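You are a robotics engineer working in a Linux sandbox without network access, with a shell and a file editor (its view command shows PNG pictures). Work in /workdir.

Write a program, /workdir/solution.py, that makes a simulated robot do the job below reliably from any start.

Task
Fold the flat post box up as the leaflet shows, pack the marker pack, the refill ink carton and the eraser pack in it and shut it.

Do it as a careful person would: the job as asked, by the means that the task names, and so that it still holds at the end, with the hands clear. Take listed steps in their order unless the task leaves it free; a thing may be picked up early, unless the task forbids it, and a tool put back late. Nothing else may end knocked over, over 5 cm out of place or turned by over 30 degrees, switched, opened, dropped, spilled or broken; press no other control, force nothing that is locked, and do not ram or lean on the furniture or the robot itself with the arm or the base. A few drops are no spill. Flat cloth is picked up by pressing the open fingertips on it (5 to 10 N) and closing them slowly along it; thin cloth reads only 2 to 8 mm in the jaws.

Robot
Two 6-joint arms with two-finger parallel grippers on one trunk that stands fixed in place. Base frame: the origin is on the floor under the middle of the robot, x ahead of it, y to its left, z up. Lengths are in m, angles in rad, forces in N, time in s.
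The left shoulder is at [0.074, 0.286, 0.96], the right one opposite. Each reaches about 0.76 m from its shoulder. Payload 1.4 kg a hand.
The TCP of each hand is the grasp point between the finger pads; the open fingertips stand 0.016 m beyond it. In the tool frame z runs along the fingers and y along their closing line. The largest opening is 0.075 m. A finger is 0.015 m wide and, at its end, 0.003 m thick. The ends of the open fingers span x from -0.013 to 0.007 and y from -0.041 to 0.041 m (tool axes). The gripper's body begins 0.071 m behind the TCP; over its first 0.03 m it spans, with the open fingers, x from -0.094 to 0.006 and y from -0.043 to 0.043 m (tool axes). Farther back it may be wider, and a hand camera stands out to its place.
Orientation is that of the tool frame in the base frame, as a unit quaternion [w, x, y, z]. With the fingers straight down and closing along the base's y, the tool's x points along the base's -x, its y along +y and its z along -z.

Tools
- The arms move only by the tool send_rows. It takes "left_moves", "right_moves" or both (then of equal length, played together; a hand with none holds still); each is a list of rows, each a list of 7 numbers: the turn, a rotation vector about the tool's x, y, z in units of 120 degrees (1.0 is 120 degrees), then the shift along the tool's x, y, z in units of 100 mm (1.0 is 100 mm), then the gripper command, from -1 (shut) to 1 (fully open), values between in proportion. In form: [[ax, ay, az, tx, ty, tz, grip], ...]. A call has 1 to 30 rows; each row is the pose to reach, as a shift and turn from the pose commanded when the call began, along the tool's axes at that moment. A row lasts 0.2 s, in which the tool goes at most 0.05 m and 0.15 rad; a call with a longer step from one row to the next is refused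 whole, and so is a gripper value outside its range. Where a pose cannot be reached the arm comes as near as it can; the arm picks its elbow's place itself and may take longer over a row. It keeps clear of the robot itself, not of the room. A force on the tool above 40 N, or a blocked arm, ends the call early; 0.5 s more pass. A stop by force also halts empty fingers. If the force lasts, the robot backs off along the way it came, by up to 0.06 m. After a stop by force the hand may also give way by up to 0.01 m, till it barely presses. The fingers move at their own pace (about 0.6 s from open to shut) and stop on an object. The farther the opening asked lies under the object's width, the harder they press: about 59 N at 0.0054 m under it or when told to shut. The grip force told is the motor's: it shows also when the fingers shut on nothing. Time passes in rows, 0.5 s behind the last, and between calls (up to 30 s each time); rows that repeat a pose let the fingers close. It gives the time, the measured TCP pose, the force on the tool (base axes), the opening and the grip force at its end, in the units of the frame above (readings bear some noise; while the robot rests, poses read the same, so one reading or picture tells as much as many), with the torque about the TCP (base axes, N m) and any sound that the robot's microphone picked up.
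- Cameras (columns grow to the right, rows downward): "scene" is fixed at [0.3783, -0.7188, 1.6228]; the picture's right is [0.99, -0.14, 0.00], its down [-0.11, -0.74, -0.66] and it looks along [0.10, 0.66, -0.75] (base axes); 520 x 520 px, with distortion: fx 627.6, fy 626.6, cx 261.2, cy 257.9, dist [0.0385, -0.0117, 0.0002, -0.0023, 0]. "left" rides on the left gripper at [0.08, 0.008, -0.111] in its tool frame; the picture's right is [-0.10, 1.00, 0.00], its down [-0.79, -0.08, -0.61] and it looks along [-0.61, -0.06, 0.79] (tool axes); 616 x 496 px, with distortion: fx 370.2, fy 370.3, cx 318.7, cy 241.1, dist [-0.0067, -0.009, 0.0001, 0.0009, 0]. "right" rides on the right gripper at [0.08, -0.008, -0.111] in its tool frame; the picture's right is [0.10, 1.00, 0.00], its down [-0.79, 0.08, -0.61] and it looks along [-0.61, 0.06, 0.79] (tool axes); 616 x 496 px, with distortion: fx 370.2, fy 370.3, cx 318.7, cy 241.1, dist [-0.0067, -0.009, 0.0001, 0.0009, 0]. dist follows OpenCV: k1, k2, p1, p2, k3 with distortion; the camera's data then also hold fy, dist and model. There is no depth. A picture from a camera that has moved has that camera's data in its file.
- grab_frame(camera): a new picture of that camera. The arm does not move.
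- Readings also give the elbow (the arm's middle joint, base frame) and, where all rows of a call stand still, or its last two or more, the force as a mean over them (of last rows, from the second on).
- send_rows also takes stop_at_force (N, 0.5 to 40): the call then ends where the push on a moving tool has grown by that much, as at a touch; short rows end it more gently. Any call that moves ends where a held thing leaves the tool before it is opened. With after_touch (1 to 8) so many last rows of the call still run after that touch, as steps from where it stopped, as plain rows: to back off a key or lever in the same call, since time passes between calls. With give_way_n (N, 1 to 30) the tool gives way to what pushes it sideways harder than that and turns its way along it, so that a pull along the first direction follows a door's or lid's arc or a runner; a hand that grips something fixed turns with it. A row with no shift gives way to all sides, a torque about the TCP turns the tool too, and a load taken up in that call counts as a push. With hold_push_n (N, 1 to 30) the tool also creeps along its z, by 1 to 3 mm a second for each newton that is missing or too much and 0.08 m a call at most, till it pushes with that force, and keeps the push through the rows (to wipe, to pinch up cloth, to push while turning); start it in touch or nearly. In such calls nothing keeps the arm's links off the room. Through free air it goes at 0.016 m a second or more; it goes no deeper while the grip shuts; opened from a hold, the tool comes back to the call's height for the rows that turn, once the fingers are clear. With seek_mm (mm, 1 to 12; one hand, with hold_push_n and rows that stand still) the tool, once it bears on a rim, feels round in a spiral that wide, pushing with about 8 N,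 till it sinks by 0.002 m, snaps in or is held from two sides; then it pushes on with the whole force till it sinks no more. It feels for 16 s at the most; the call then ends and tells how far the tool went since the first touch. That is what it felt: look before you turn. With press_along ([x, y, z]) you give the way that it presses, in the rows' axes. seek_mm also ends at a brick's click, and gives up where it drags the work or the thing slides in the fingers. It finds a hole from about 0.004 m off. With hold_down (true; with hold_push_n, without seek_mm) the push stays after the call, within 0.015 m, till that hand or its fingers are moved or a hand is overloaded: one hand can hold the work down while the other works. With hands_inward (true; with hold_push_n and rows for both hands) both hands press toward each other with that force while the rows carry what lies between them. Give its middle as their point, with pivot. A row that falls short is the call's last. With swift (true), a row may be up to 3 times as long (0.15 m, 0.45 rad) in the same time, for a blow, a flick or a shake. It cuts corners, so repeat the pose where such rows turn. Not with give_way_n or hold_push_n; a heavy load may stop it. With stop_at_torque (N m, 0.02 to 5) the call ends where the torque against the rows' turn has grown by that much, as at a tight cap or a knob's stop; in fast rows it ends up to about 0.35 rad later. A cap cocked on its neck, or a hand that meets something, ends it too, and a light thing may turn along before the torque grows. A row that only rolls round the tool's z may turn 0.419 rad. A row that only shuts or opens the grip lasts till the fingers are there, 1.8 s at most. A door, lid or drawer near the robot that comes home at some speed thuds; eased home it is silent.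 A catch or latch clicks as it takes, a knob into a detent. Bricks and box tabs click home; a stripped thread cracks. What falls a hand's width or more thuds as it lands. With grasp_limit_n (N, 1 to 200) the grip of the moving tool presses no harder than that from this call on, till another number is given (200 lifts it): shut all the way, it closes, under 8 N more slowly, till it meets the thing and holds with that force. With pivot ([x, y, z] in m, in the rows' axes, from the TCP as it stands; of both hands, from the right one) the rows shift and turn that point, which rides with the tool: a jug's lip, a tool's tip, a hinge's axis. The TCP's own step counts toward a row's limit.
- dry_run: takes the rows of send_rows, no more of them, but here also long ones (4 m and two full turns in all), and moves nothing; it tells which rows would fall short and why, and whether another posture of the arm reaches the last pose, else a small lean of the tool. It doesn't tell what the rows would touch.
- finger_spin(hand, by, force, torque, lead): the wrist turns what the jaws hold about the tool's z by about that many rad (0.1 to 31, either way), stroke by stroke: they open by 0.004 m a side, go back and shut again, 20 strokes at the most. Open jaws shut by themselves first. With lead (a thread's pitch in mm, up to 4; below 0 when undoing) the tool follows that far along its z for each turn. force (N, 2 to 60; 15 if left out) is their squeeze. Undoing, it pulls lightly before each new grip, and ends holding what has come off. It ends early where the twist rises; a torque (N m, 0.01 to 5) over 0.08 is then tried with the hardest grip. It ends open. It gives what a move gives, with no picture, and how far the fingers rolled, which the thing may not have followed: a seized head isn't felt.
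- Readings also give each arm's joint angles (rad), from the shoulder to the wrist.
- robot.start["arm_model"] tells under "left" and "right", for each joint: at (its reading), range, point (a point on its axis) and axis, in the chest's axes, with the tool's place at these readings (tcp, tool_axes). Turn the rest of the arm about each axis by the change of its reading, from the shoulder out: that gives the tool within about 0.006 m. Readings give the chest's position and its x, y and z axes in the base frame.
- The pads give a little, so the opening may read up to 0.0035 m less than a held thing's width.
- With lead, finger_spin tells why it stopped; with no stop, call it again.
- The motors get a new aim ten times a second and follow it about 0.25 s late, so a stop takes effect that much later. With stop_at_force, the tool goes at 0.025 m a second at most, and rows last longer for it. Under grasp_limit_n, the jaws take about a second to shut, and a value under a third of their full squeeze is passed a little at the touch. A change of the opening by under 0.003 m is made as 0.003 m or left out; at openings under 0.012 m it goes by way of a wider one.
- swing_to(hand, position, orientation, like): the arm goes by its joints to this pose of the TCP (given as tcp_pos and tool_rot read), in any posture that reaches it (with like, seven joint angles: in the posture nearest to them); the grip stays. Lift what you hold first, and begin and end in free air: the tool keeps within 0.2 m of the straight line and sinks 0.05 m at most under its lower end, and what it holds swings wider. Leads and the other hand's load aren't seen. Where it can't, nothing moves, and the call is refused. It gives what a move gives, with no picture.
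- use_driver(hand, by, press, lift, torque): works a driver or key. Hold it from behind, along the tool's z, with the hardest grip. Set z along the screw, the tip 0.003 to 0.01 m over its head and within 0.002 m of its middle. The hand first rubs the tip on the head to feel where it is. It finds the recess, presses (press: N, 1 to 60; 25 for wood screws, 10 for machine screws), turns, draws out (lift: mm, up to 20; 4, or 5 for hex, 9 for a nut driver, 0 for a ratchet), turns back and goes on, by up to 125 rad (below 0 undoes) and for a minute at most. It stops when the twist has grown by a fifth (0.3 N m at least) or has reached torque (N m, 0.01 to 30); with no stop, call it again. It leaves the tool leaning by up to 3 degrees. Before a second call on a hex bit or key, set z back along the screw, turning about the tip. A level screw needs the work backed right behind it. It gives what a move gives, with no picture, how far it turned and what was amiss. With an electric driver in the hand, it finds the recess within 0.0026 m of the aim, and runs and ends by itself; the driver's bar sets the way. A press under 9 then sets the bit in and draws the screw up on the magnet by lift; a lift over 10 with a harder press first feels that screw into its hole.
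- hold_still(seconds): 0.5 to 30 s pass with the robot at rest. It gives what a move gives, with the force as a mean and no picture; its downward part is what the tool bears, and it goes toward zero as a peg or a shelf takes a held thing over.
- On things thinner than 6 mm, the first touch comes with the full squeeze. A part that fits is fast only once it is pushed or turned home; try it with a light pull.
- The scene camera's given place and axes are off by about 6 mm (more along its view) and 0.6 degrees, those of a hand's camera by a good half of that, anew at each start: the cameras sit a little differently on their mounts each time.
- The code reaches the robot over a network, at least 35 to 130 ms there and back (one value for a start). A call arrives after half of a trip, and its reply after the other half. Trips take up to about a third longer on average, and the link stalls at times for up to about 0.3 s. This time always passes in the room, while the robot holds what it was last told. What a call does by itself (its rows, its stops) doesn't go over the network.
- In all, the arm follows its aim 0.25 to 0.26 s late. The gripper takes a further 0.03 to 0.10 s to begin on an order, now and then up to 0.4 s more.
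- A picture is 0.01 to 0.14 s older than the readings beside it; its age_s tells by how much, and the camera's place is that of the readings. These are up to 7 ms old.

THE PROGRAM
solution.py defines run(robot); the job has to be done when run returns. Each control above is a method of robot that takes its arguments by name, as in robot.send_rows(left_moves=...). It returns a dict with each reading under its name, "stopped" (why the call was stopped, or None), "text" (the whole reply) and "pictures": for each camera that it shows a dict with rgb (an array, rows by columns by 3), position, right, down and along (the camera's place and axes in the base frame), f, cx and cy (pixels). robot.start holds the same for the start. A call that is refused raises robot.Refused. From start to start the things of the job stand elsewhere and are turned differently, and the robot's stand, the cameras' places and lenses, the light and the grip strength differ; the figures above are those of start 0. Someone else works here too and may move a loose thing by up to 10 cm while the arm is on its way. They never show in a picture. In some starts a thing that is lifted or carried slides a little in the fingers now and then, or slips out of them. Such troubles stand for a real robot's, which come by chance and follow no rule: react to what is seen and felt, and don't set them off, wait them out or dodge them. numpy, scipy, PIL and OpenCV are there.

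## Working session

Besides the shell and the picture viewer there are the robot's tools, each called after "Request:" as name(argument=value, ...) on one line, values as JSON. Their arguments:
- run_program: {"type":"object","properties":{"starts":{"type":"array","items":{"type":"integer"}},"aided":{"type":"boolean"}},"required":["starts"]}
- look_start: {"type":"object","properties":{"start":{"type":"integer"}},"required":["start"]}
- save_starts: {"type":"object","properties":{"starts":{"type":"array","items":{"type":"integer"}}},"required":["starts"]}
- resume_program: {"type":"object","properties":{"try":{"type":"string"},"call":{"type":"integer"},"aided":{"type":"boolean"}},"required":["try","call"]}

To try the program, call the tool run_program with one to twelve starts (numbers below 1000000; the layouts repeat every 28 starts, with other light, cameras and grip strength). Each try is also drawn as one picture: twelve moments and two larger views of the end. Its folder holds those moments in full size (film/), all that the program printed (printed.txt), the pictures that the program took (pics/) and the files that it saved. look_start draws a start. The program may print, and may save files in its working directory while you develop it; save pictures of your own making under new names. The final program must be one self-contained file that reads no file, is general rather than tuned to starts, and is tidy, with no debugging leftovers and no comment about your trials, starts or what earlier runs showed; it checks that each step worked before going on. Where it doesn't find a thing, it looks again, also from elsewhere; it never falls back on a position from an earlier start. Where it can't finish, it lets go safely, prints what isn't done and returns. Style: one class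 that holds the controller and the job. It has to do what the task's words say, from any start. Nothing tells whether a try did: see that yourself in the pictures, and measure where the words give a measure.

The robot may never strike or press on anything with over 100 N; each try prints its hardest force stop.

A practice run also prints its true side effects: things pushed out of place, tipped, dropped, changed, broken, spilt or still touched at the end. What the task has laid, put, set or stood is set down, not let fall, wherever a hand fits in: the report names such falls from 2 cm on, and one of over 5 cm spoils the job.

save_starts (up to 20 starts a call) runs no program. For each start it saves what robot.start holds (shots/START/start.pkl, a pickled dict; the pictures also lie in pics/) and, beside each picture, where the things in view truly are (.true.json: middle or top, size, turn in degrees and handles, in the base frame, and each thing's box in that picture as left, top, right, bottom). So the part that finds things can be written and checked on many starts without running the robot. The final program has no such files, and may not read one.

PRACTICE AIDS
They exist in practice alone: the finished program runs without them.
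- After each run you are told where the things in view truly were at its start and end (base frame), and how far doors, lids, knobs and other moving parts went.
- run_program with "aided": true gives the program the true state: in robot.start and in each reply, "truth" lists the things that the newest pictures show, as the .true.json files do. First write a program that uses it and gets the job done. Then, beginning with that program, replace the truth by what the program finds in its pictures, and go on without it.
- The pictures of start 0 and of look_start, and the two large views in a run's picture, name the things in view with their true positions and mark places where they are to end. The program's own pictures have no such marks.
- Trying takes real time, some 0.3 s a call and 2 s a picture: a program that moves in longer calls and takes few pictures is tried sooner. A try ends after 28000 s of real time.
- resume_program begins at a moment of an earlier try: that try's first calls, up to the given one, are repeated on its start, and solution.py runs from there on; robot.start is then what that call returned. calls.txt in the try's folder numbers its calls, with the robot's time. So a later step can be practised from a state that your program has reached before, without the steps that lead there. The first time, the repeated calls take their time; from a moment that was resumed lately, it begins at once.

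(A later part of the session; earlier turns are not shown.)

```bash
def told_pose(picture):
    a, _, b = np.linalg.svd(np.column_stack([picture[k] for k in ("right", "down", "along")]))
    return pose(a @ b, np.array(picture["position"]) * 1000)


def project(picture, camera, points):
    """Pixels of points; far outside the picture for points that the camera can't see."""
    local = apply(inv(camera), points)
    depth = np.maximum(local[..., 2], 1)
    x, y = local[..., 0] / depth + 100 * (depth < 20), local[..., 1] / depth
    k1, k2, p1, p2, _ = picture["dist"]
    r2 = np.minimum(x * x + y * y, 2)
    gain = 1 + k1 * r2 + k2 * r2 * r2 + 2 * np.clip(p1 * y + p2 * x, -0.1, 0.1)
    return np.stack([(x * gain + p2 * r2) * picture["f"] + picture["cx"],
                     (y * gain + p1 * r2) * picture["fy"] + picture["cy"]], -1)


def sample(image, pixels):
    """Values of an image at a grid of pixels; zero outside."""
    return cv2.remap(image, np.clip(pixels, -9, 9999).astype("f4"), None, cv2.INTER_LINEAR)


def edge_normals(picture, camera, points, along):
    pixels = project(picture, camera, points)
    return pixels, unit(project(picture, camera, points + along) - pixels + 1e-9)[:, ::-1] * [1, -1]


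def edge_strength(inside, outside):
    """How much two sets of features (see BoxPacker.features) look like the rim of a card face."""
    step = np.linalg.norm(inside[..., :3] - outside[..., :3], axis=-1)
    weight = np.minimum(inside[..., 4], outside[..., 4])
    return step * weight * (1 - 0.5 * outside[..., 3] * (outside[..., 0] > inside[..., 0]))


EOF
cat > b_control.py <<'EOF'
# Parts of the estimated state. Each arm has six joint offsets, a shift of its base (2), a shift
# of its tool (3) and the sag of its wrist; the scene camera has a shift and a turn.
PLACE, FOLDS = slice(0, 3), slice(3, 17)
ERRORS = {"scene": slice(17, 23), "left": slice(23, 35), "right": slice(35, 47)}
ARM_DOUBT = [0.7, 1, 1, 3, 3, 3, 7, 5, 1.5, 1.5, 1.5, 1]


class BoxPacker:
    """The controller and the job."""

    def __init__(self, robot):
        self.robot, self.reading = robot, robot.start
        self.state = np.zeros(47)
        self.state[[ERRORS[hand].stop - 1 for hand in SIDE]] = 1.8
        self.doubt = np.diag(np.r_[[8, 8, 2], [0.3] * 14, [7] * 3, [0.7] * 3, ARM_DOUBT * 2] ** 2)
        self.sent, self.joints, self.effort, self.lag = {}, {}, {}, {}
        for hand in SIDE:
            self.effort[hand] = np.r_[OPEN, np.zeros(6)]
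            self.rebase(hand)
        self.mount = {h: inv(self.sent[h]) @ told_pose(robot.start["pictures"][h]) for h in SIDE}
        self.mount_error = {hand: np.zeros(3) for hand in SIDE}
        self.obstacles = np.zeros((0, 4))

    # ------------------------------------------------------------ what is known

    @property
    def box(self):
        return on_table(*self.state[PLACE])

    def angle(self, hinge):
        return self.state[FOLDS][HINGES.index(hinge)]

    def panel(self, name):
        return panel_poses(self.state[FOLDS])[NAMES.index(name)]

    def forget(self, index, value, spread):
        self.doubt[index], self.doubt[:, index] = 0, 0
        self.state[index], self.doubt[index, index] = value, spread ** 2

    def expect(self, hinge, angle=None, spread=15.0):
        """Notes what an action should have done to a hinge."""
        self.forget(FOLDS.start + HINGES.index(hinge), self.angle(hinge) if angle is None else angle,
                    spread)

    def expect_place(self, spread=8.0, place=None):
        """Notes that the box may have moved."""
        for i, value in enumerate(self.state[PLACE].copy() if place is None else place):
            self.forget(i, value, spread if i < 2 else spread / 2.5)

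    def read_joints(self, hand):
        return np.delete(self.reading[hand + "_joint angles"], 2)

    def opening(self, hand):
        return self.reading[hand + "_gripper_width"] * 1000

    def joint_error(self, hand, q, errors):
        T, J = forward(hand, q)
        weight = np.r_[-UP, np.cross(T[:3, :3] @ [-30, 0, -110], -UP)] @ J / 400
        return np.radians(errors[:6] + errors[11] * weight * [0, 0, 0, 1, 1, 0])

    def true_pose(self, hand, q, errors=None):
        """Where the tool really is when the motors read q."""
        errors = self.state[ERRORS[hand]] if errors is None else errors
        T = forward(hand, q + self.joint_error(hand, q, errors))[0]
        return pose(p=(*errors[6:8], 0)) @ T @ pose(p=errors[8:11])

    def motor_angles(self, hand, T):
        errors = self.state[ERRORS[hand]]
        q = solve(hand, pose(p=(*-errors[6:8], 0)) @ T @ pose(p=-errors[8:11]))[0]
        return q - self.joint_error(hand, q, errors)

    def tool(self, hand):
        """Measured pose of the tool in the box frame."""
        return inv(self.box) @ self.true_pose(hand, self.read_joints(hand))

    # ------------------------------------------------------------ moving

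    def rebase(self, hand):
        """The robot has taken the measured pose for its command."""
        self.joints[hand], self.lag[hand] = self.read_joints(hand), np.zeros(6)
        self.sent[hand] = forward(hand, self.joints[hand])[0]
        self.effort[hand] = np.r_[self.effort[hand][0], np.zeros(6)]

    def play(self, tracks):
        """Sends lists of (joint angles, effort), leading the soft joints by what friction and the
        wanted force take. Returns why the robot stopped early, or None."""
        steps = {hand: [] for hand in tracks}
        for i in range(min(map(len, tracks.values()))):
            goals, parts = {}, 1
            for hand, track in tracks.items():
                q, effort = track[i]
                self.lag[hand] = np.clip(self.lag[hand] + (q - self.joints[hand]) / 0.004, -1, 1)
                lead = self.lag[hand] * DEAD_BAND - DROOP + effort[1:] @ forward(hand, q)[1] / STIFFNESS
                self.joints[hand], self.effort[hand] = q, effort
                before = steps[hand][-1][0] if steps[hand] else self.sent[hand]
                goals[hand] = before, forward(hand, np.clip(q + lead, LOWEST, HIGHEST))[0]
                change = inv(before) @ goals[hand][1]
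                parts = max(parts, np.linalg.norm(change[:3, 3]) / 48, np.linalg.norm(turn_of(change)) / 8.3)
            for hand, (before, goal) in goals.items():
                steps[hand] += [(blend(before, goal, f), self.effort[hand][0])
                                for f in np.linspace(0, 1, int(np.ceil(parts)) + 1)[1:]]
        why = None
        while all(steps.values()):
            rows = {}
            for hand, todo in steps.items():
                changes = [(inv(self.sent[hand]) @ T, opening) for T, opening in todo[:30]]
                rows[hand + "_moves"] = [
                    np.r_[turn_of(T) / 120, T[:3, 3] / 100, np.clip(2 * opening / OPEN - 1, -1, 1)].tolist()
                    for T, opening in changes]
            self.reading = self.robot.send_rows(**rows)
            stop, done = self.reading["stopped"], 30
            short = any("out of reach" in key for key in self.reading)
            for hand, todo in steps.items():
                self.sent[hand] = forward(hand, self.read_joints(hand))[0] if stop else todo[:30][-1][0]
            if stop and "left the tool" in stop:
                why, done = "slip", max(1, int((re.findall(r"row (\d+)", stop) or [30])[0]))
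            elif stop or short:
                for hand in steps:
                    self.rebase(hand)
                return "force" if stop else "reach"
            steps = {hand: todo[done:] for hand, todo in steps.items()}
        return why

    def move(self, paths, step=12.0, frame=None):
        """Takes hands through waypoints in straight lines; the frame is the box's unless given."""
        frame = self.box if frame is None else frame
        now = {hand: (self.true_pose(hand, self.joints[hand]), self.effort[hand]) for hand in paths}
        tracks = {hand: [] for hand in paths}
        for i in range(max(map(len, paths.values()))):
            goals, parts = {}, 1
            for hand, path in paths.items():
                T, effort = path[min(i, len(path) - 1)]
                goals[hand] = frame @ T, np.r_[effort[0], (effort[1:].reshape(2, 3) @ frame[:3, :3].T).ravel()]
                change, more = inv(now[hand][0]) @ goals[hand][0], goals[hand][1] - now[hand][1]
                parts = max(parts, np.linalg.norm(change[:3, 3]) / step, np.linalg.norm(more[1:4]) / 4,
                            np.linalg.norm(turn_of(change)) / min(6, step / 2), abs(more[0]) / 20)
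            for hand, (T, effort) in goals.items():
                start, before = now[hand]
                tracks[hand] += [(self.motor_angles(hand, blend(start, T, f)), before + (effort - before) * f)
                                 for f in np.linspace(0, 1, int(np.ceil(parts)) + 1)[1:]]
            now = goals
        return self.play(tracks)

    def clearance(self, balls):
        """Distance from the robot's platform, the table and what stands about."""
        beside = np.linalg.norm(np.maximum(np.abs(balls[..., :3] - PLATFORM[0]) - PLATFORM[1], 0), axis=-1)
        above = (balls[..., 2] - balls[..., 3])[..., 2 * len(FINGER_BALLS):] - TABLE + 10
        return np.minimum(np.minimum((beside - balls[..., 3]).min(-1), above.min(-1)),
                          gap(balls, self.obstacles))

    def box_balls(self):
        rows = EDGES[::4]
        poses = self.box @ panel_poses(self.state[FOLDS])[rows[:, 0].astype(int)]
        return np.einsum("nij,nj->ni", poses, np.c_[rows[:, 1:3], np.ones((len(rows), 2))])

    def raised(self, hand, T, height):
        """The pose at that height, pointing outward as far as the wrist needs it."""
        axis = np.cross(unit(np.r_[T[:2, 3] - [60, 300 * SIDE[hand]], 0]), UP)
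        poses = np.array([pose(rot(axis, tilt) @ T[:3, :3], (*T[:2, 3], height)) for tilt in range(0, 70, 10)])
        return poses[np.argmax(np.minimum(solve(hand, poses)[1], min(0.15, solve(hand, T)[1])))]

    def route(self, hand, goal, opening):
        """Poses that lead to the goal, and by how much they come nearer to things than they should."""
        start, other = self.true_pose(hand, self.joints[hand]), OTHER[hand]
        other_arm = arm_balls(other, self.true_pose(other, self.joints[other]), self.effort[other][0])[1]
        box, best = self.box_balls(), (None, np.inf)
        for height, drawn_in in ((0, 0), (90, 0), (140, 0), (200, 0), (270, 0), (140, 1), (270, 1)):
            ends = [start, goal]
            if height:
                ends = [self.raised(hand, T, max(T[2, 3], TABLE + height)) for T in ends]
            stops = [solve(hand, T)[0] for T in ends]
            if drawn_in:
                stops[1:1] = [np.r_[q[0], PARKED[1:5], q[5]] for q in stops]
            poses = [blend(start, ends[0], f) for f in np.linspace(0, 1, int(ends[0][2, 3] - start[2, 3] + 69) // 35)]
            for a, b in zip(stops, stops[1:]):
                poses += [forward(hand, q)[0] for q in np.linspace(a, b, int(np.abs(b - a).max() / 0.1) + 2)[1:]]
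            poses += [blend(ends[1], goal, f) for f in np.linspace(0, 1, int(ends[1][2, 3] - goal[2, 3]) // 35 + 2)[1:]]
            margin, balls = arm_balls(hand, np.array(poses), opening)
            room = np.array([self.clearance(balls), gap(balls, other_arm) - 10, gap(balls, box), margin * 300 + 15])
            lack = (np.minimum(room[:, [0, -1]].min(1), 15)[:, None] - room).max()
            if lack < best[1]:
                best = poses[1:], lack
            if lack < 1:
                break
        return best

    def travel(self, hand, waypoint, frame=None):
        """Goes to a waypoint through free air."""
        goal, opening = (self.box if frame is None else frame) @ waypoint[0], waypoint[1][0]
        before = self.effort[hand][0]
        poses, lack = self.route(hand, goal, max(opening, before))
        if lack > 15:
            raise RuntimeError(f"no free way for the {hand} arm")
        return self.play({hand: [(self.motor_angles(hand, T), np.r_[opening if i else before, np.zeros(6)])
                                 for i, T in enumerate(poses + poses[-1:])]})

    def park(self, hand):
        if np.abs(self.joints[hand] - PARKED).max() > 0.15:
            self.travel(hand, (forward(hand, PARKED)[0], [OPEN]), np.eye(4))

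EOF
cat > c_vision.py <<'EOF'
    # ------------------------------------------------------------ seeing the box

    def grab(self, camera):
        picture = dict(self.robot.grab_frame(camera=camera)["pictures"][camera], camera=camera)
        if camera in SIDE:
            picture["joints"] = solve(camera, told_pose(picture) @ inv(self.mount[camera]))[0]
            picture["opening"] = self.opening(camera)
        return picture

    def camera_pose(self, picture, errors=None):
        camera = picture["camera"]
        errors = self.state[ERRORS[camera]] if errors is None else errors
        if camera not in SIDE:
            return told_pose(picture) @ pose(rot(errors[3:]), errors[:3])
        return (self.true_pose(camera, picture["joints"], errors) @ pose(p=self.mount_error[camera])
                @ self.mount[camera])

    def measure_mount(self, picture):
        """How far a hand's camera sits off its told place, from the outline of the fingers."""
        points, along = [], []
        for s in (-1, 1):
            for a, b, count in zip(FINGER, FINGER[1:], (10, 5, 2, 10, 8)):
                points += list((np.linspace(a, b, count + 2)[1:-1] + V * picture["opening"] / 2) * [1, s, 1])
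                along += [unit(b - a) * [s, 1, s]] * count
        points, mount, shift = np.array(points), self.mount[picture["camera"]], np.zeros(3)
        red = cv2.GaussianBlur(picture["rgb"][..., 0].astype("f4"), (0, 0), 0.7)
        for reach in (24, 16, 10, 6, 4, 3, 2):
            pixels, normals = edge_normals(picture, mount, points - shift, np.array(along))
            offsets = np.arange(-reach - 1, reach + 1.01, 0.25)
            profile = sample(red, pixels[:, None] + offsets[:, None] * normals[:, None])
            found = pixels + normals * offsets[4:-4][(profile[:, 8:] - profile[:, :-8]).argmax(1), None]
            shift = least_squares(lambda d: dot(project(picture, mount, points - d) - found, normals),
                                  shift, loss="soft_l1", f_scale=reach / 6).x
        return shift

    def unhidden(self, picture, camera):
        """Mask of the pixels that the arms don't cover."""
        mask = np.ones(picture["rgb"].shape[:2], "u1")
        for hand in SIDE:
            if hand == picture["camera"]:
                mount = pose(p=self.mount_error[hand]) @ self.mount[hand]
                finger = np.vstack([(-60, 0, -60), FINGER, (TOE, 25, -56), (-40, 25, -60)]) + V * picture["opening"] / 2
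                body = [(-12, -42, -62), (-12, 42, -62), (-40, 50, -110), (-40, -50, -110)]
                for outline in (finger, finger * [1, -1, 1], body):
                    cv2.fillPoly(mask, [project(picture, mount, outline).astype("i4")], 0)
                continue
            balls = arm_balls(hand, self.box @ self.tool(hand), self.opening(hand))[1]
            for ball, pixel in zip(balls, project(picture, camera, balls[:, :3])):
                if np.abs(pixel).max() < 1500:
                    radius = 1.1 * ball[3] * picture["f"] / apply(inv(camera), ball[:3])[2]
                    cv2.circle(mask, (int(pixel[0]), int(pixel[1])), int(radius), 0, -1)
        return cv2.erode(mask, np.ones((7, 7), "u1"))

    def features(self, picture, camera):
        """Per pixel: brightness, two tints, likeness to the card, and whether it is unhidden."""
        r, g, b = cv2.split(cv2.GaussianBlur(picture["rgb"].astype("f4"), (0, 0), 0.7))
        mask = self.unhidden(picture, camera).astype("f4")
        layers = np.dstack([g, (g - r) / (g + r + 30), (b - g) / (b + g + 30), mask])
        poses = self.box @ panel_poses(self.state[FOLDS])[EDGES[:, 0].astype(int)]
        faces = np.einsum("nij,nj->ni", poses[:, :3], np.c_[EDGES[:, 1:3] - 20 * EDGES[:, 3:5], np.ones((len(EDGES), 2))])
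        seen = sample(layers, project(picture, camera, faces)[None])[0]
        seen = seen[(seen[:, 3] > 0.99) & (seen[:, 0] > 25) & (seen[:, 0] < 245)]
        if len(seen) < 20:
            return None
        card = np.median(seen[seen[:, 1] >= np.percentile(seen[:, 1], 30)], 0)
        layers = (layers[..., :3] - card[:3]) / [card[0], 0.17, 0.33]
        like = np.exp(-0.5 * (layers[..., 1] / 0.2) ** 2 - 0.5 * (layers[..., 2] / 0.25) ** 2)
        like *= np.clip((layers[..., 0] + 0.7) / 0.2, 0, 1)
        return np.dstack([layers, like, mask]).astype("f4")

    def rough_fit(self, picture, camera, features):
        """Searches the place of the box, then hinge after hinge, as far as they are in doubt."""
        shrink = 2 if picture["camera"] in SIDE else 1
        small = cv2.resize(features, None, fx=1 / shrink, fy=1 / shrink, interpolation=cv2.INTER_AREA)
        grid = np.dstack(np.meshgrid(np.arange(small.shape[1]), np.arange(small.shape[0])))
        votes = []
        for angle in np.arange(16) * np.pi / 8:
            normal = np.array([np.cos(angle), np.sin(angle)])
            strength = edge_strength(sample(small, grid - normal), sample(small, grid + normal))
            strength = np.minimum(strength / 0.25, 1) ** 2 * sample(small[..., 3], grid - 2 * normal)
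            strength = np.mean([sample(strength.astype("f4"), grid + k * normal[::-1] * [1, -1])
                                for k in (-4, -2, 0, 2, 4)], 0)
            votes.append(cv2.blur(cv2.dilate(strength, np.ones((3, 3), "u1")), (3, 3)) - 0.25 * small[..., 4])
        votes = np.pad(votes, ((0, 0), (1, 1), (1, 1)))

        def score(points, along, outward):
            pixels = project(picture, camera, points)
            normals = (project(picture, camera, points + along) - pixels)[..., ::-1] * [1, -1]
            normals *= np.sign(dot(project(picture, camera, points + outward) - pixels, normals))[..., None]
            way = np.round(np.arctan2(normals[..., 1], normals[..., 0]) * 8 / np.pi).astype(int) % 16
            cell = np.clip((pixels + 0.5) // shrink + 1, 0, np.array(votes.shape[:0:-1]) - 1).astype(int)
            return votes[way, cell[..., 1], cell[..., 0]].sum(-1)

        def known_cuts():
            *edges, panel = visible_cuts(on_table(*guess[PLACE]) @ panel_poses(guess[FOLDS]), camera[:3, 3])
            return [values[~CARRIED[panel][:, unsure].any(1)] for values in edges]

        guess, spread = self.state[:FOLDS.stop].copy(), np.sqrt(np.diag(self.doubt))
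        unsure = spread[FOLDS] > 4
        if spread[:2].max() > 3:
            points, along, outward = known_cuts()
            steps = np.arange(-2.5 * spread[0], 2.5 * spread[0] + 1, 2.5)
            shifts = np.array([(x, y, 0) for x in steps for y in steps])
            best, start = -np.inf, guess[PLACE].copy()
            for turn in np.arange(-2.5 * spread[2], 2.5 * spread[2] + 0.5, 1.3):
                T = about(self.box[:3, 3], UP, turn)
                total = 2 * score(apply(T, points[::2]) + shifts[:, None], along[::2] @ T[:3, :3].T, outward[::2] @ T[:3, :3].T)
                total -= dot(shifts, shifts) / spread[0] ** 2 + (turn / spread[2]) ** 2
                if total.max() > best:
                    best, guess[PLACE] = total.max(), start + shifts[total.argmax()] + UP * turn
        for k in np.flatnonzero(unsure):
            i, unsure[k] = FOLDS.start + k, False
            angles = self.state[i] + np.arange(-3 * spread[i], 3 * spread[i] + 1, 1.5 if CARRIED[:, k].sum() > 3 else 2.5)
            totals = []
            for guess[i] in angles:
                totals.append(score(*known_cuts()) - 0.3 * ((guess[i] - self.state[i]) / spread[i]) ** 2)
            guess[i] = angles[np.argmax(totals)]
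        return guess

    def fit(self, picture):
        """Updates the state from the cut edges in a picture. Returns whether the box was seen."""
        start, errors = self.camera_pose(picture), ERRORS[picture["camera"]]
        features = self.features(picture, start)
        if features is None:
            return False
        # The fit works on the box's state and a small motion of the camera.
        link = np.vstack([np.eye(FOLDS.stop, len(self.state)), np.zeros((6, len(self.state)))])
        for i, nudge in enumerate(np.eye(errors.stop - errors.start) * 0.1):
            change = inv(start) @ self.camera_pose(picture, self.state[errors] + nudge)
            link[-6:, errors.start + i] = np.r_[change[:3, 3], turn_of(change)] / 0.1
        noise = np.r_[[1e-4] * FOLDS.stop, np.array([0.5] * 3 + [0.02] * 3) * (1 if "joints" in picture else 0.02)]
        prior = link @ self.doubt @ link.T + np.diag(noise)
        stiffness = np.linalg.inv(prior)
        delta = np.r_[self.rough_fit(picture, start, features) - self.state[:FOLDS.stop], np.zeros(6)]
        for width in (20, 12, 7, 4, 2.5, 1.5, 1, 1)[0 if np.trace(prior[-3:, -3:]) > 4 else 3:]:
            now, camera = self.state[:FOLDS.stop] + delta[:-6], start @ pose(rot(delta[-3:]), delta[-6:-3])
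            poses = on_table(*now[PLACE]) @ panel_poses(now[FOLDS])
            edges = visible_cuts(poses, camera[:3, 3])
            shown = sample(features[..., 4], project(picture, camera, edges[0])[None])[0] > 0.99
            if shown.sum() < 30:
                return False
            points, along, outward, panel = (values[shown] for values in edges)
            pixels, normals = edge_normals(picture, camera, points, along)
            normals *= np.sign(dot(project(picture, camera, points + outward) - pixels, normals))[:, None]
            offsets = np.arange(-2 * width - 5, 2 * width + 5.01, 0.5)
            profile = np.mean([sample(features, project(picture, camera, points + k * along)[:, None]
                                      + offsets[:, None] * normals[:, None]) for k in (-1.5, 0, 1.5)], 0)
            strength = edge_strength(profile[:, 3:-7], profile[:, 7:-3])
            peaks = (strength[:, 1:-1] >= strength[:, :-2]) & (strength[:, 1:-1] > strength[:, 2:])
            peaks = peaks * np.minimum(strength[:, 1:-1] / 0.15, 1) ** 2 * profile[:, :-12, 3]
            slope = np.stack([dot(project(picture, camera, points + 0.1 * e) - pixels, normals) / 0.1
                              for e in np.eye(3)], 1)
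            pivots = [(poses[0, :3, 3], UP)]
            pivots += [(apply(T, PANELS[h][1]), T[:3, :3] @ PANELS[h][2]) for h, T in zip(HINGES, poses[1:])]
            pivots += [(camera[:3, 3], -axis) for axis in camera[:3, :3].T]
            turns = np.radians([dot(slope, np.cross(axis, points - origin)) for origin, axis in pivots]).T
            J = np.c_[slope[:, :2], turns[:, 0], turns[:, 1:-3] * CARRIED[panel], -slope @ camera[:3, :3], turns[:, -3:]]
            variance = width ** 2 + 0.3 * dot(slope, slope)
            change = np.zeros_like(delta)
            for _ in range(4):
                weights = peaks * np.exp(-0.5 * (offsets[6:-6] - (J @ change)[:, None]) ** 2 / variance[:, None])
                misses = weights @ offsets[6:-6] / (weights.sum(1) + 1e-9)
                match = weights.sum(1) / (weights.sum(1) + 0.15)
                share = np.bincount(panel, match, len(NAMES)) / (np.bincount(panel, None, len(NAMES)) + 2)
                pull = J.T * (match * (share[panel] > 0.3) / variance / 4)
                change = np.linalg.solve(pull @ J + stiffness, pull @ misses - stiffness @ delta)
            delta += change
        self.match = match.mean()
        if match.mean() < 0.4:
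            return False
        gain = self.doubt @ link.T @ stiffness
        self.state += gain @ delta
        self.doubt -= gain @ (prior - np.linalg.inv(pull @ J + stiffness)) @ gain.T
        self.doubt = (self.doubt + self.doubt.T) / 2
        return True

    def look(self, camera):
        return self.fit(self.grab(camera))

EOF
cd ../dev; cat > lib.py <<'EOF'
"""offline helpers: loads src/*.py and dbg.py"""
import glob,pickle,sys,os,json,time
for _f in sorted(glob.glob('/workdir/src/*.py')): pass
exec(''.join(open(f).read() for f in sorted(glob.glob('/workdir/src/*.py'))))
exec(open('/workdir/dev/dbg.py').read())
class Still:
    def __init__(s,n): s.start=pickle.load(open(f'/workdir/shots/{n%28}/start.pkl','rb'))
def overlay(b,p,scale=1):
    im=p['rgb'].copy(); C=b.camera_pose(p); m=b.unhidden(p,C); im[m==0]//=2; im=cv2.resize(im,None,fx=scale,fy=scale,interpolation=cv2.INTER_CUBIC)
    for x in project(p,C,visible_cuts(b.box@panel_poses(b.state[FOLDS]),C[:3,3])[0]):
        x=((x+.5)*scale-1).round().astype(int)
        if 0<=x[0]<im.shape[1]-1 and 0<=x[1]<im.shape[0]-1: im[x[1]:x[1]+2,x[0]:x[0]+2]=(255,0,255)
    return im
def tile(ims,n=2,size=(616,496)):
    ims=[cv2.resize(i,size,interpolation=cv2.INTER_AREA) for i in ims]; n=min(n,len(ims))
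    while len(ims)%n: ims.append(ims[0]*0)
    cv2.imwrite('/workdir/v/a.png',np.vstack([np.hstack(ims[i:i+n]) for i in range(0,len(ims),n)])[...,::-1])
if os.path.exists('/workdir/v/a.png'): os.remove('/workdir/v/a.png')
EOF
cat > dbg.py <<'EOF'

import pickle, copy, glob, time
np.set_printoptions(precision=1, suppress=True, linewidth=200)
TN={'inner wall':'inner','wall top':'top','front wall':'front','back wall':'back','left lid wing':'left wing','right lid wing':'right wing','lid flap':'flap'}
SH=lambda n:''.join(w[0] for w in n.split()) if ' ' in n else n
def true_state(truth):
    T={TN.get(t['name'][14:],t['name'][14:]):t for t in truth if t['name'].startswith('flat post box')}; ang={k:t['now'] for k,t in T.items() if k in HINGES}
    if '' not in T: return None,ang
    b=T['']; PP=panel_poses([ang.get(h,0) for h in HINGES]); A=[[0,0,1.4]]; Q=[np.array(b['centre'])*1000]
    for k in ang:
        if 'ear' not in k and 'wing' not in k and all(h in ang for h in HINGES if carries(h,k)): A.append(apply(PP[NAMES.index(k)],PANELS[k][1])); Q.append(np.array(T[k]['pivot'])*1000)
    A,Q=np.array(A),np.array(Q); a,q=A-A.mean(0),Q-Q.mean(0); y=np.radians(b['yaw']+90)
    yaw=np.degrees(np.arctan2((a[:,0]*q[:,1]-a[:,1]*q[:,0]).sum()+3000*np.sin(y),(a[:,:2]*q[:,:2]).sum()+3000*np.cos(y))); p=Q.mean(0)-rot(UP,yaw)@A.mean(0); ang['tilt']=b['tilt']
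    return np.array([p[0],p[1],yaw]),ang
class Tap:
    """counts calls, keeps the truth"""
    def __init__(s,robot,b): s.r=robot; s.b=b; s.start=robot.start; s.Refused=getattr(robot,'Refused',KeyError)
    def __getattr__(s,k):
        def f(**a):
            r=getattr(s.r,k)(**a); s.b.n+=1; s.b.took(r)
            ex=[str(v)[:150] for k,v in r.items() if v and (k=='stopped' or 'out of reach' in k or 'sound' in k or 'heard' in k or 'micro' in k)]
            new={k:str(v)[:100] for k,v in r.items() if not k.startswith(('left_','right_','chest','stop','left joints','right joints')) and k not in('pictures','text','truth','time') and 'out of reach' not in k}
            if k_ok(k) and (ex or new): s.b.log('  ##',s.b.n,ex,new or '')
            return r
        k_ok=lambda k:k!='grab_frame'
        return f
class Dev(BoxPacker):
    KEEP=None; cheat=False; quiet=False
    def __init__(s,robot):
        s.n=0; s.tp=None; s.ta={}; s.truth=None; s.f=open('log.txt','w'); s.rec=open('rec.pkl','wb'); s.sf=open('state.pkl','wb'); st=robot.start
        if st['time']>0.5:
            s.robot=Tap(robot,s); s.reading=st
            for f in sorted(glob.glob('/workdir/runs/*/state.pkl'))[::-1]:
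                S=[x for x in loadall(f) if 'q' in x and abs(x['time']-st['time'])<8 and max(np.abs(s.read_joints(h)-x['q'][h]).max() for h in SIDE)<.006]
                if S: x=min(S[::-1],key=lambda x:round(abs(x['time']-st['time']),1)); s.__dict__.update(x['vars']); s.log('resumed',f[14:-10],s.n); break
            else: raise Exception('NO STATE')
        else: BoxPacker.__init__(s,Tap(robot,s))
        s.took(st)
    def vars(s): return {k:v for k,v in s.__dict__.items() if k not in('robot','reading','f','rec','sf','truth')}
    def mark(s): pickle.dump(dict(time=s.reading['time'],q={h:s.read_joints(h) for h in SIDE},vars=s.vars()),s.sf); s.sf.flush()
    def log(s,*a): print(*a,file=s.f,flush=True)
    def took(s,r):
        if r.get('truth'):
            s.truth=r['truth']; p,a=true_state(r['truth']); s.ta.update(a); s.fresh=a
            if p is not None: s.tp=p
    def play(s,tracks):
        r=BoxPacker.play(s,tracks); s.mark(); return r
    def grab(s,camera):
        p=BoxPacker.grab(s,camera); q=dict(p); q['rgb']=cv2.imencode('.png',p['rgb'])[1]
        pickle.dump(dict(n=s.n,pic=q,truth=s.truth,vars=s.vars(),reading={k:v for k,v in s.reading.items() if k not in('pictures','arm_model','truth')}),s.rec); s.rec.flush(); return p
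    def fit(s,p):
        sd0=np.sqrt(np.diag(s.doubt))[FOLDS]; s.match=0; ok=BoxPacker.fit(s,p); sd=np.sqrt(np.diag(s.doubt))[FOLDS]; fr=getattr(s,'fresh',{})
        e=s.state[PLACE]-s.tp if s.tp is not None else s.state[PLACE].copy(); e[2]=wrap(e[2])
        txt=' '.join('%s=%.0f%s%s'%(SH(h),s.angle(h),'?' if d>4 else '','(%.0f)'%fr[h] if h in fr else '') for h,d0,d in zip(HINGES,sd0,sd) if d0>4 or abs(s.angle(h)-fr.get(h,s.angle(h)))>5)
        if not s.quiet or not ok or txt or np.abs(e).max()>3: s.log(s.n,'look',p['camera'][0],'%.2f'%s.match,'' if ok else 'FAILED',e,txt)
        if s.cheat:
            for h in HINGES:
                if h in fr and abs(s.angle(h)-fr[h])>4: s.expect(h,fr[h],1)
            if np.abs(e).max()>4: s.expect_place(1,s.tp)
        s.mark(); return ok
    def tell(s,tag='',*hands,cam='scene'):
        if cam: s.grab(cam)
        o=[]
        for h in hands: o+=[h[0],apply(inv(on_table(*s.tp))@s.box@s.tool(h),[0,0,TIP]),'F',(np.array(s.reading[h+'_force'])@s.box[:3,:3]).round().astype(int),'w%.0f/%.0fN'%(s.opening(h),s.reading[h+'_grip_force'])]
        s.log(s.n,tag,*o,s.tp.round(),' '.join('%s=%.0f'%(SH(k),v) for k,v in s.ta.items() if abs(v)>2.5))
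def loadall(f):
    out=[]; f=open(f,'rb')
    while 1:
        try: out.append(pickle.load(f))
        except Exception: return out
EOF
cat > t2.py <<'EOF'
exec(open('/workdir/dev/lib.py').read()); os.chdir('/tmp/mock'); ims=[]
for s in (0,4,21):
    rec=pickle.load(open(f'/workdir/runs/020_start{s}/rec.pkl','rb')); b=BoxPacker(Still(s)); R=[r for r in rec if 'pic' in r]
    tp=true_state(R[0]['truth'])[0]; b.state[PLACE]=tp+[8,-6,2]; t0=time.time(); M=[];E=[]
    for r in R:
        h=r['cam']; b.reading=r['last']; p=dict(r['pic'],camera=h)
        if h in SIDE:
            p['joints']=solve(h,told_pose(p)@inv(b.mount[h]))[0]; p['opening']=75
            if not b.mount_error[h].any(): b.mount_error[h]=b.measure_mount(p)
            a=b.tool(h)[:3,3]
        b.match=0; ok=b.fit(p); M.append(int(b.match*100))
        if h in SIDE: E.append(np.linalg.norm(b.tool(h)[:3,3]-a))
        if s==4 and len(M) in(1,2): ims.append(overlay(b,p))
    print(s,'%.2f s/pic'%((time.time()-t0)/len(R)),b.state[PLACE]-tp,M,'\n',np.array(E),'\n',b.state[17:])
tile(ims)
EOF
python3 t2.py
```

```text
0 0.30 s/pic [ 8.7  0.5 -0.4] [86, 86, 81, 86, 86, 86, 85, 86, 84, 84, 80, 77, 85, 77, 85, 76, 84, 83, 65, 85, 79, 86, 79, 86, 86, 86, 75, 84, 73, 75, 80, 78, 77, 75, 84, 83, 83] 
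 [8.2 3.5 1.3 0.4 0.5 0.9 1.  0.5 1.4 0.7 0.3 0.5 0.7 0.2 0.3 0.3 0.2 0.2 8.2 0.8 0.8 0.4 0.8 0.4 0.6 0.5 0.6 0.7 0.7 0.1 0.3 0.4 0.4 0.2 0.7 0.5] 
 [ 3.4 -3.9  1.5  0.7  0.2  0.8 -0.  -0.3  0.4 -2.8 -0.1 -2.4 -2.5 -0.  -0.3 -0.9 -1.1  1.6 -0.3 -0.   0.2 -1.2 -0.2  2.6  3.2 -3.2 -1.2  1.4 -0.8  1. ]
4 0.31 s/pic [ 8.9 -5.1 -0.1] [86, 86, 86, 78, 86, 84, 81, 85, 84, 84, 84, 80, 77, 79, 81, 81, 68, 78, 82, 79, 77, 74, 86, 81, 84, 83, 81, 81, 84, 85, 75, 83, 83, 83, 75, 77, 80] 
 [ 9.5  2.3  0.1  0.8  1.   1.   0.5  0.6  0.7  0.9  0.7  1.7  0.4  0.3  0.5  0.1  0.4  0.2 11.1  1.3  1.1  0.4  0.6  0.2  0.6  0.5  0.5  0.5  1.1  0.8  0.4  0.2  0.3  0.3  0.2  0.2] 
 [-8.8  0.4  5.   0.2 -0.5 -0.1 -0.5 -0.4  0.1 -2.9 -2.4 -0.1 -3.7 -1.7 -1.1  0.8  0.1  2.6  0.1 -0.4  0.4 -2.   2.9 -0.6 -0.6  2.3 -0.7 -0.6 -1.2  3.4]
21 0.33 s/pic [1.8 0.4 0.3] [83, 86, 79, 86, 84, 85, 84, 75, 84, 71, 82, 83, 85, 79, 80, 85, 85, 86, 61, 84, 82, 74, 83, 86, 86, 86, 86, 86, 86, 87, 77, 86, 76, 73, 83, 85, 75] 
 [4.8 1.1 0.6 0.7 1.1 1.  0.4 0.6 0.5 0.6 0.3 0.7 0.5 0.3 0.3 0.4 0.2 0.3 6.  4.9 0.8 0.2 0.2 0.6 1.  0.6 0.3 0.1 0.5 0.2 0.4 1.  0.4 0.8 0.3 0.5] 
 [ 0.7 -1.5  2.4  0.1  0.  -0.  -0.6 -0.4  0.4  1.  -1.2  0.7  7.   0.4  0.2  0.9  0.3  2.8 -0.4  0.1  0.6 -0.4 -1.5 -3.2  1.2 -0.3 -1.7 -1.6  0.5  1.3]
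```

View /workdir/v/a.png

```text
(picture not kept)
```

```bash
cd /workdir && ls . src dev runs | head -120
```

```text
.:
dev
pics
runs
shots
solution.py
src
start0
v

dev:
arm.py
base0.py
c1.py
c2.py
core.py
dbg.py
e1.py
e2.py
e3.py
e4.py
e5.py
e6.py
fit0.py
kin0.py
lg.sh
lib.py
mk.sh
mock.py
model.py
mot.py
ortho.npy
ortho.py
show.py
t1.py
t2.py

runs:
003_start0
004_start0
005_start0
006_start0
007_start0
008_start0
009_start0
010_start0
011_start0
012_start0
013_start0
014_start0
015_start0
016_start0
017_start0
018_start0
019_start0
020_start0
020_start21
020_start4

src:
a_geometry.py
b_control.py
c_vision.py
```

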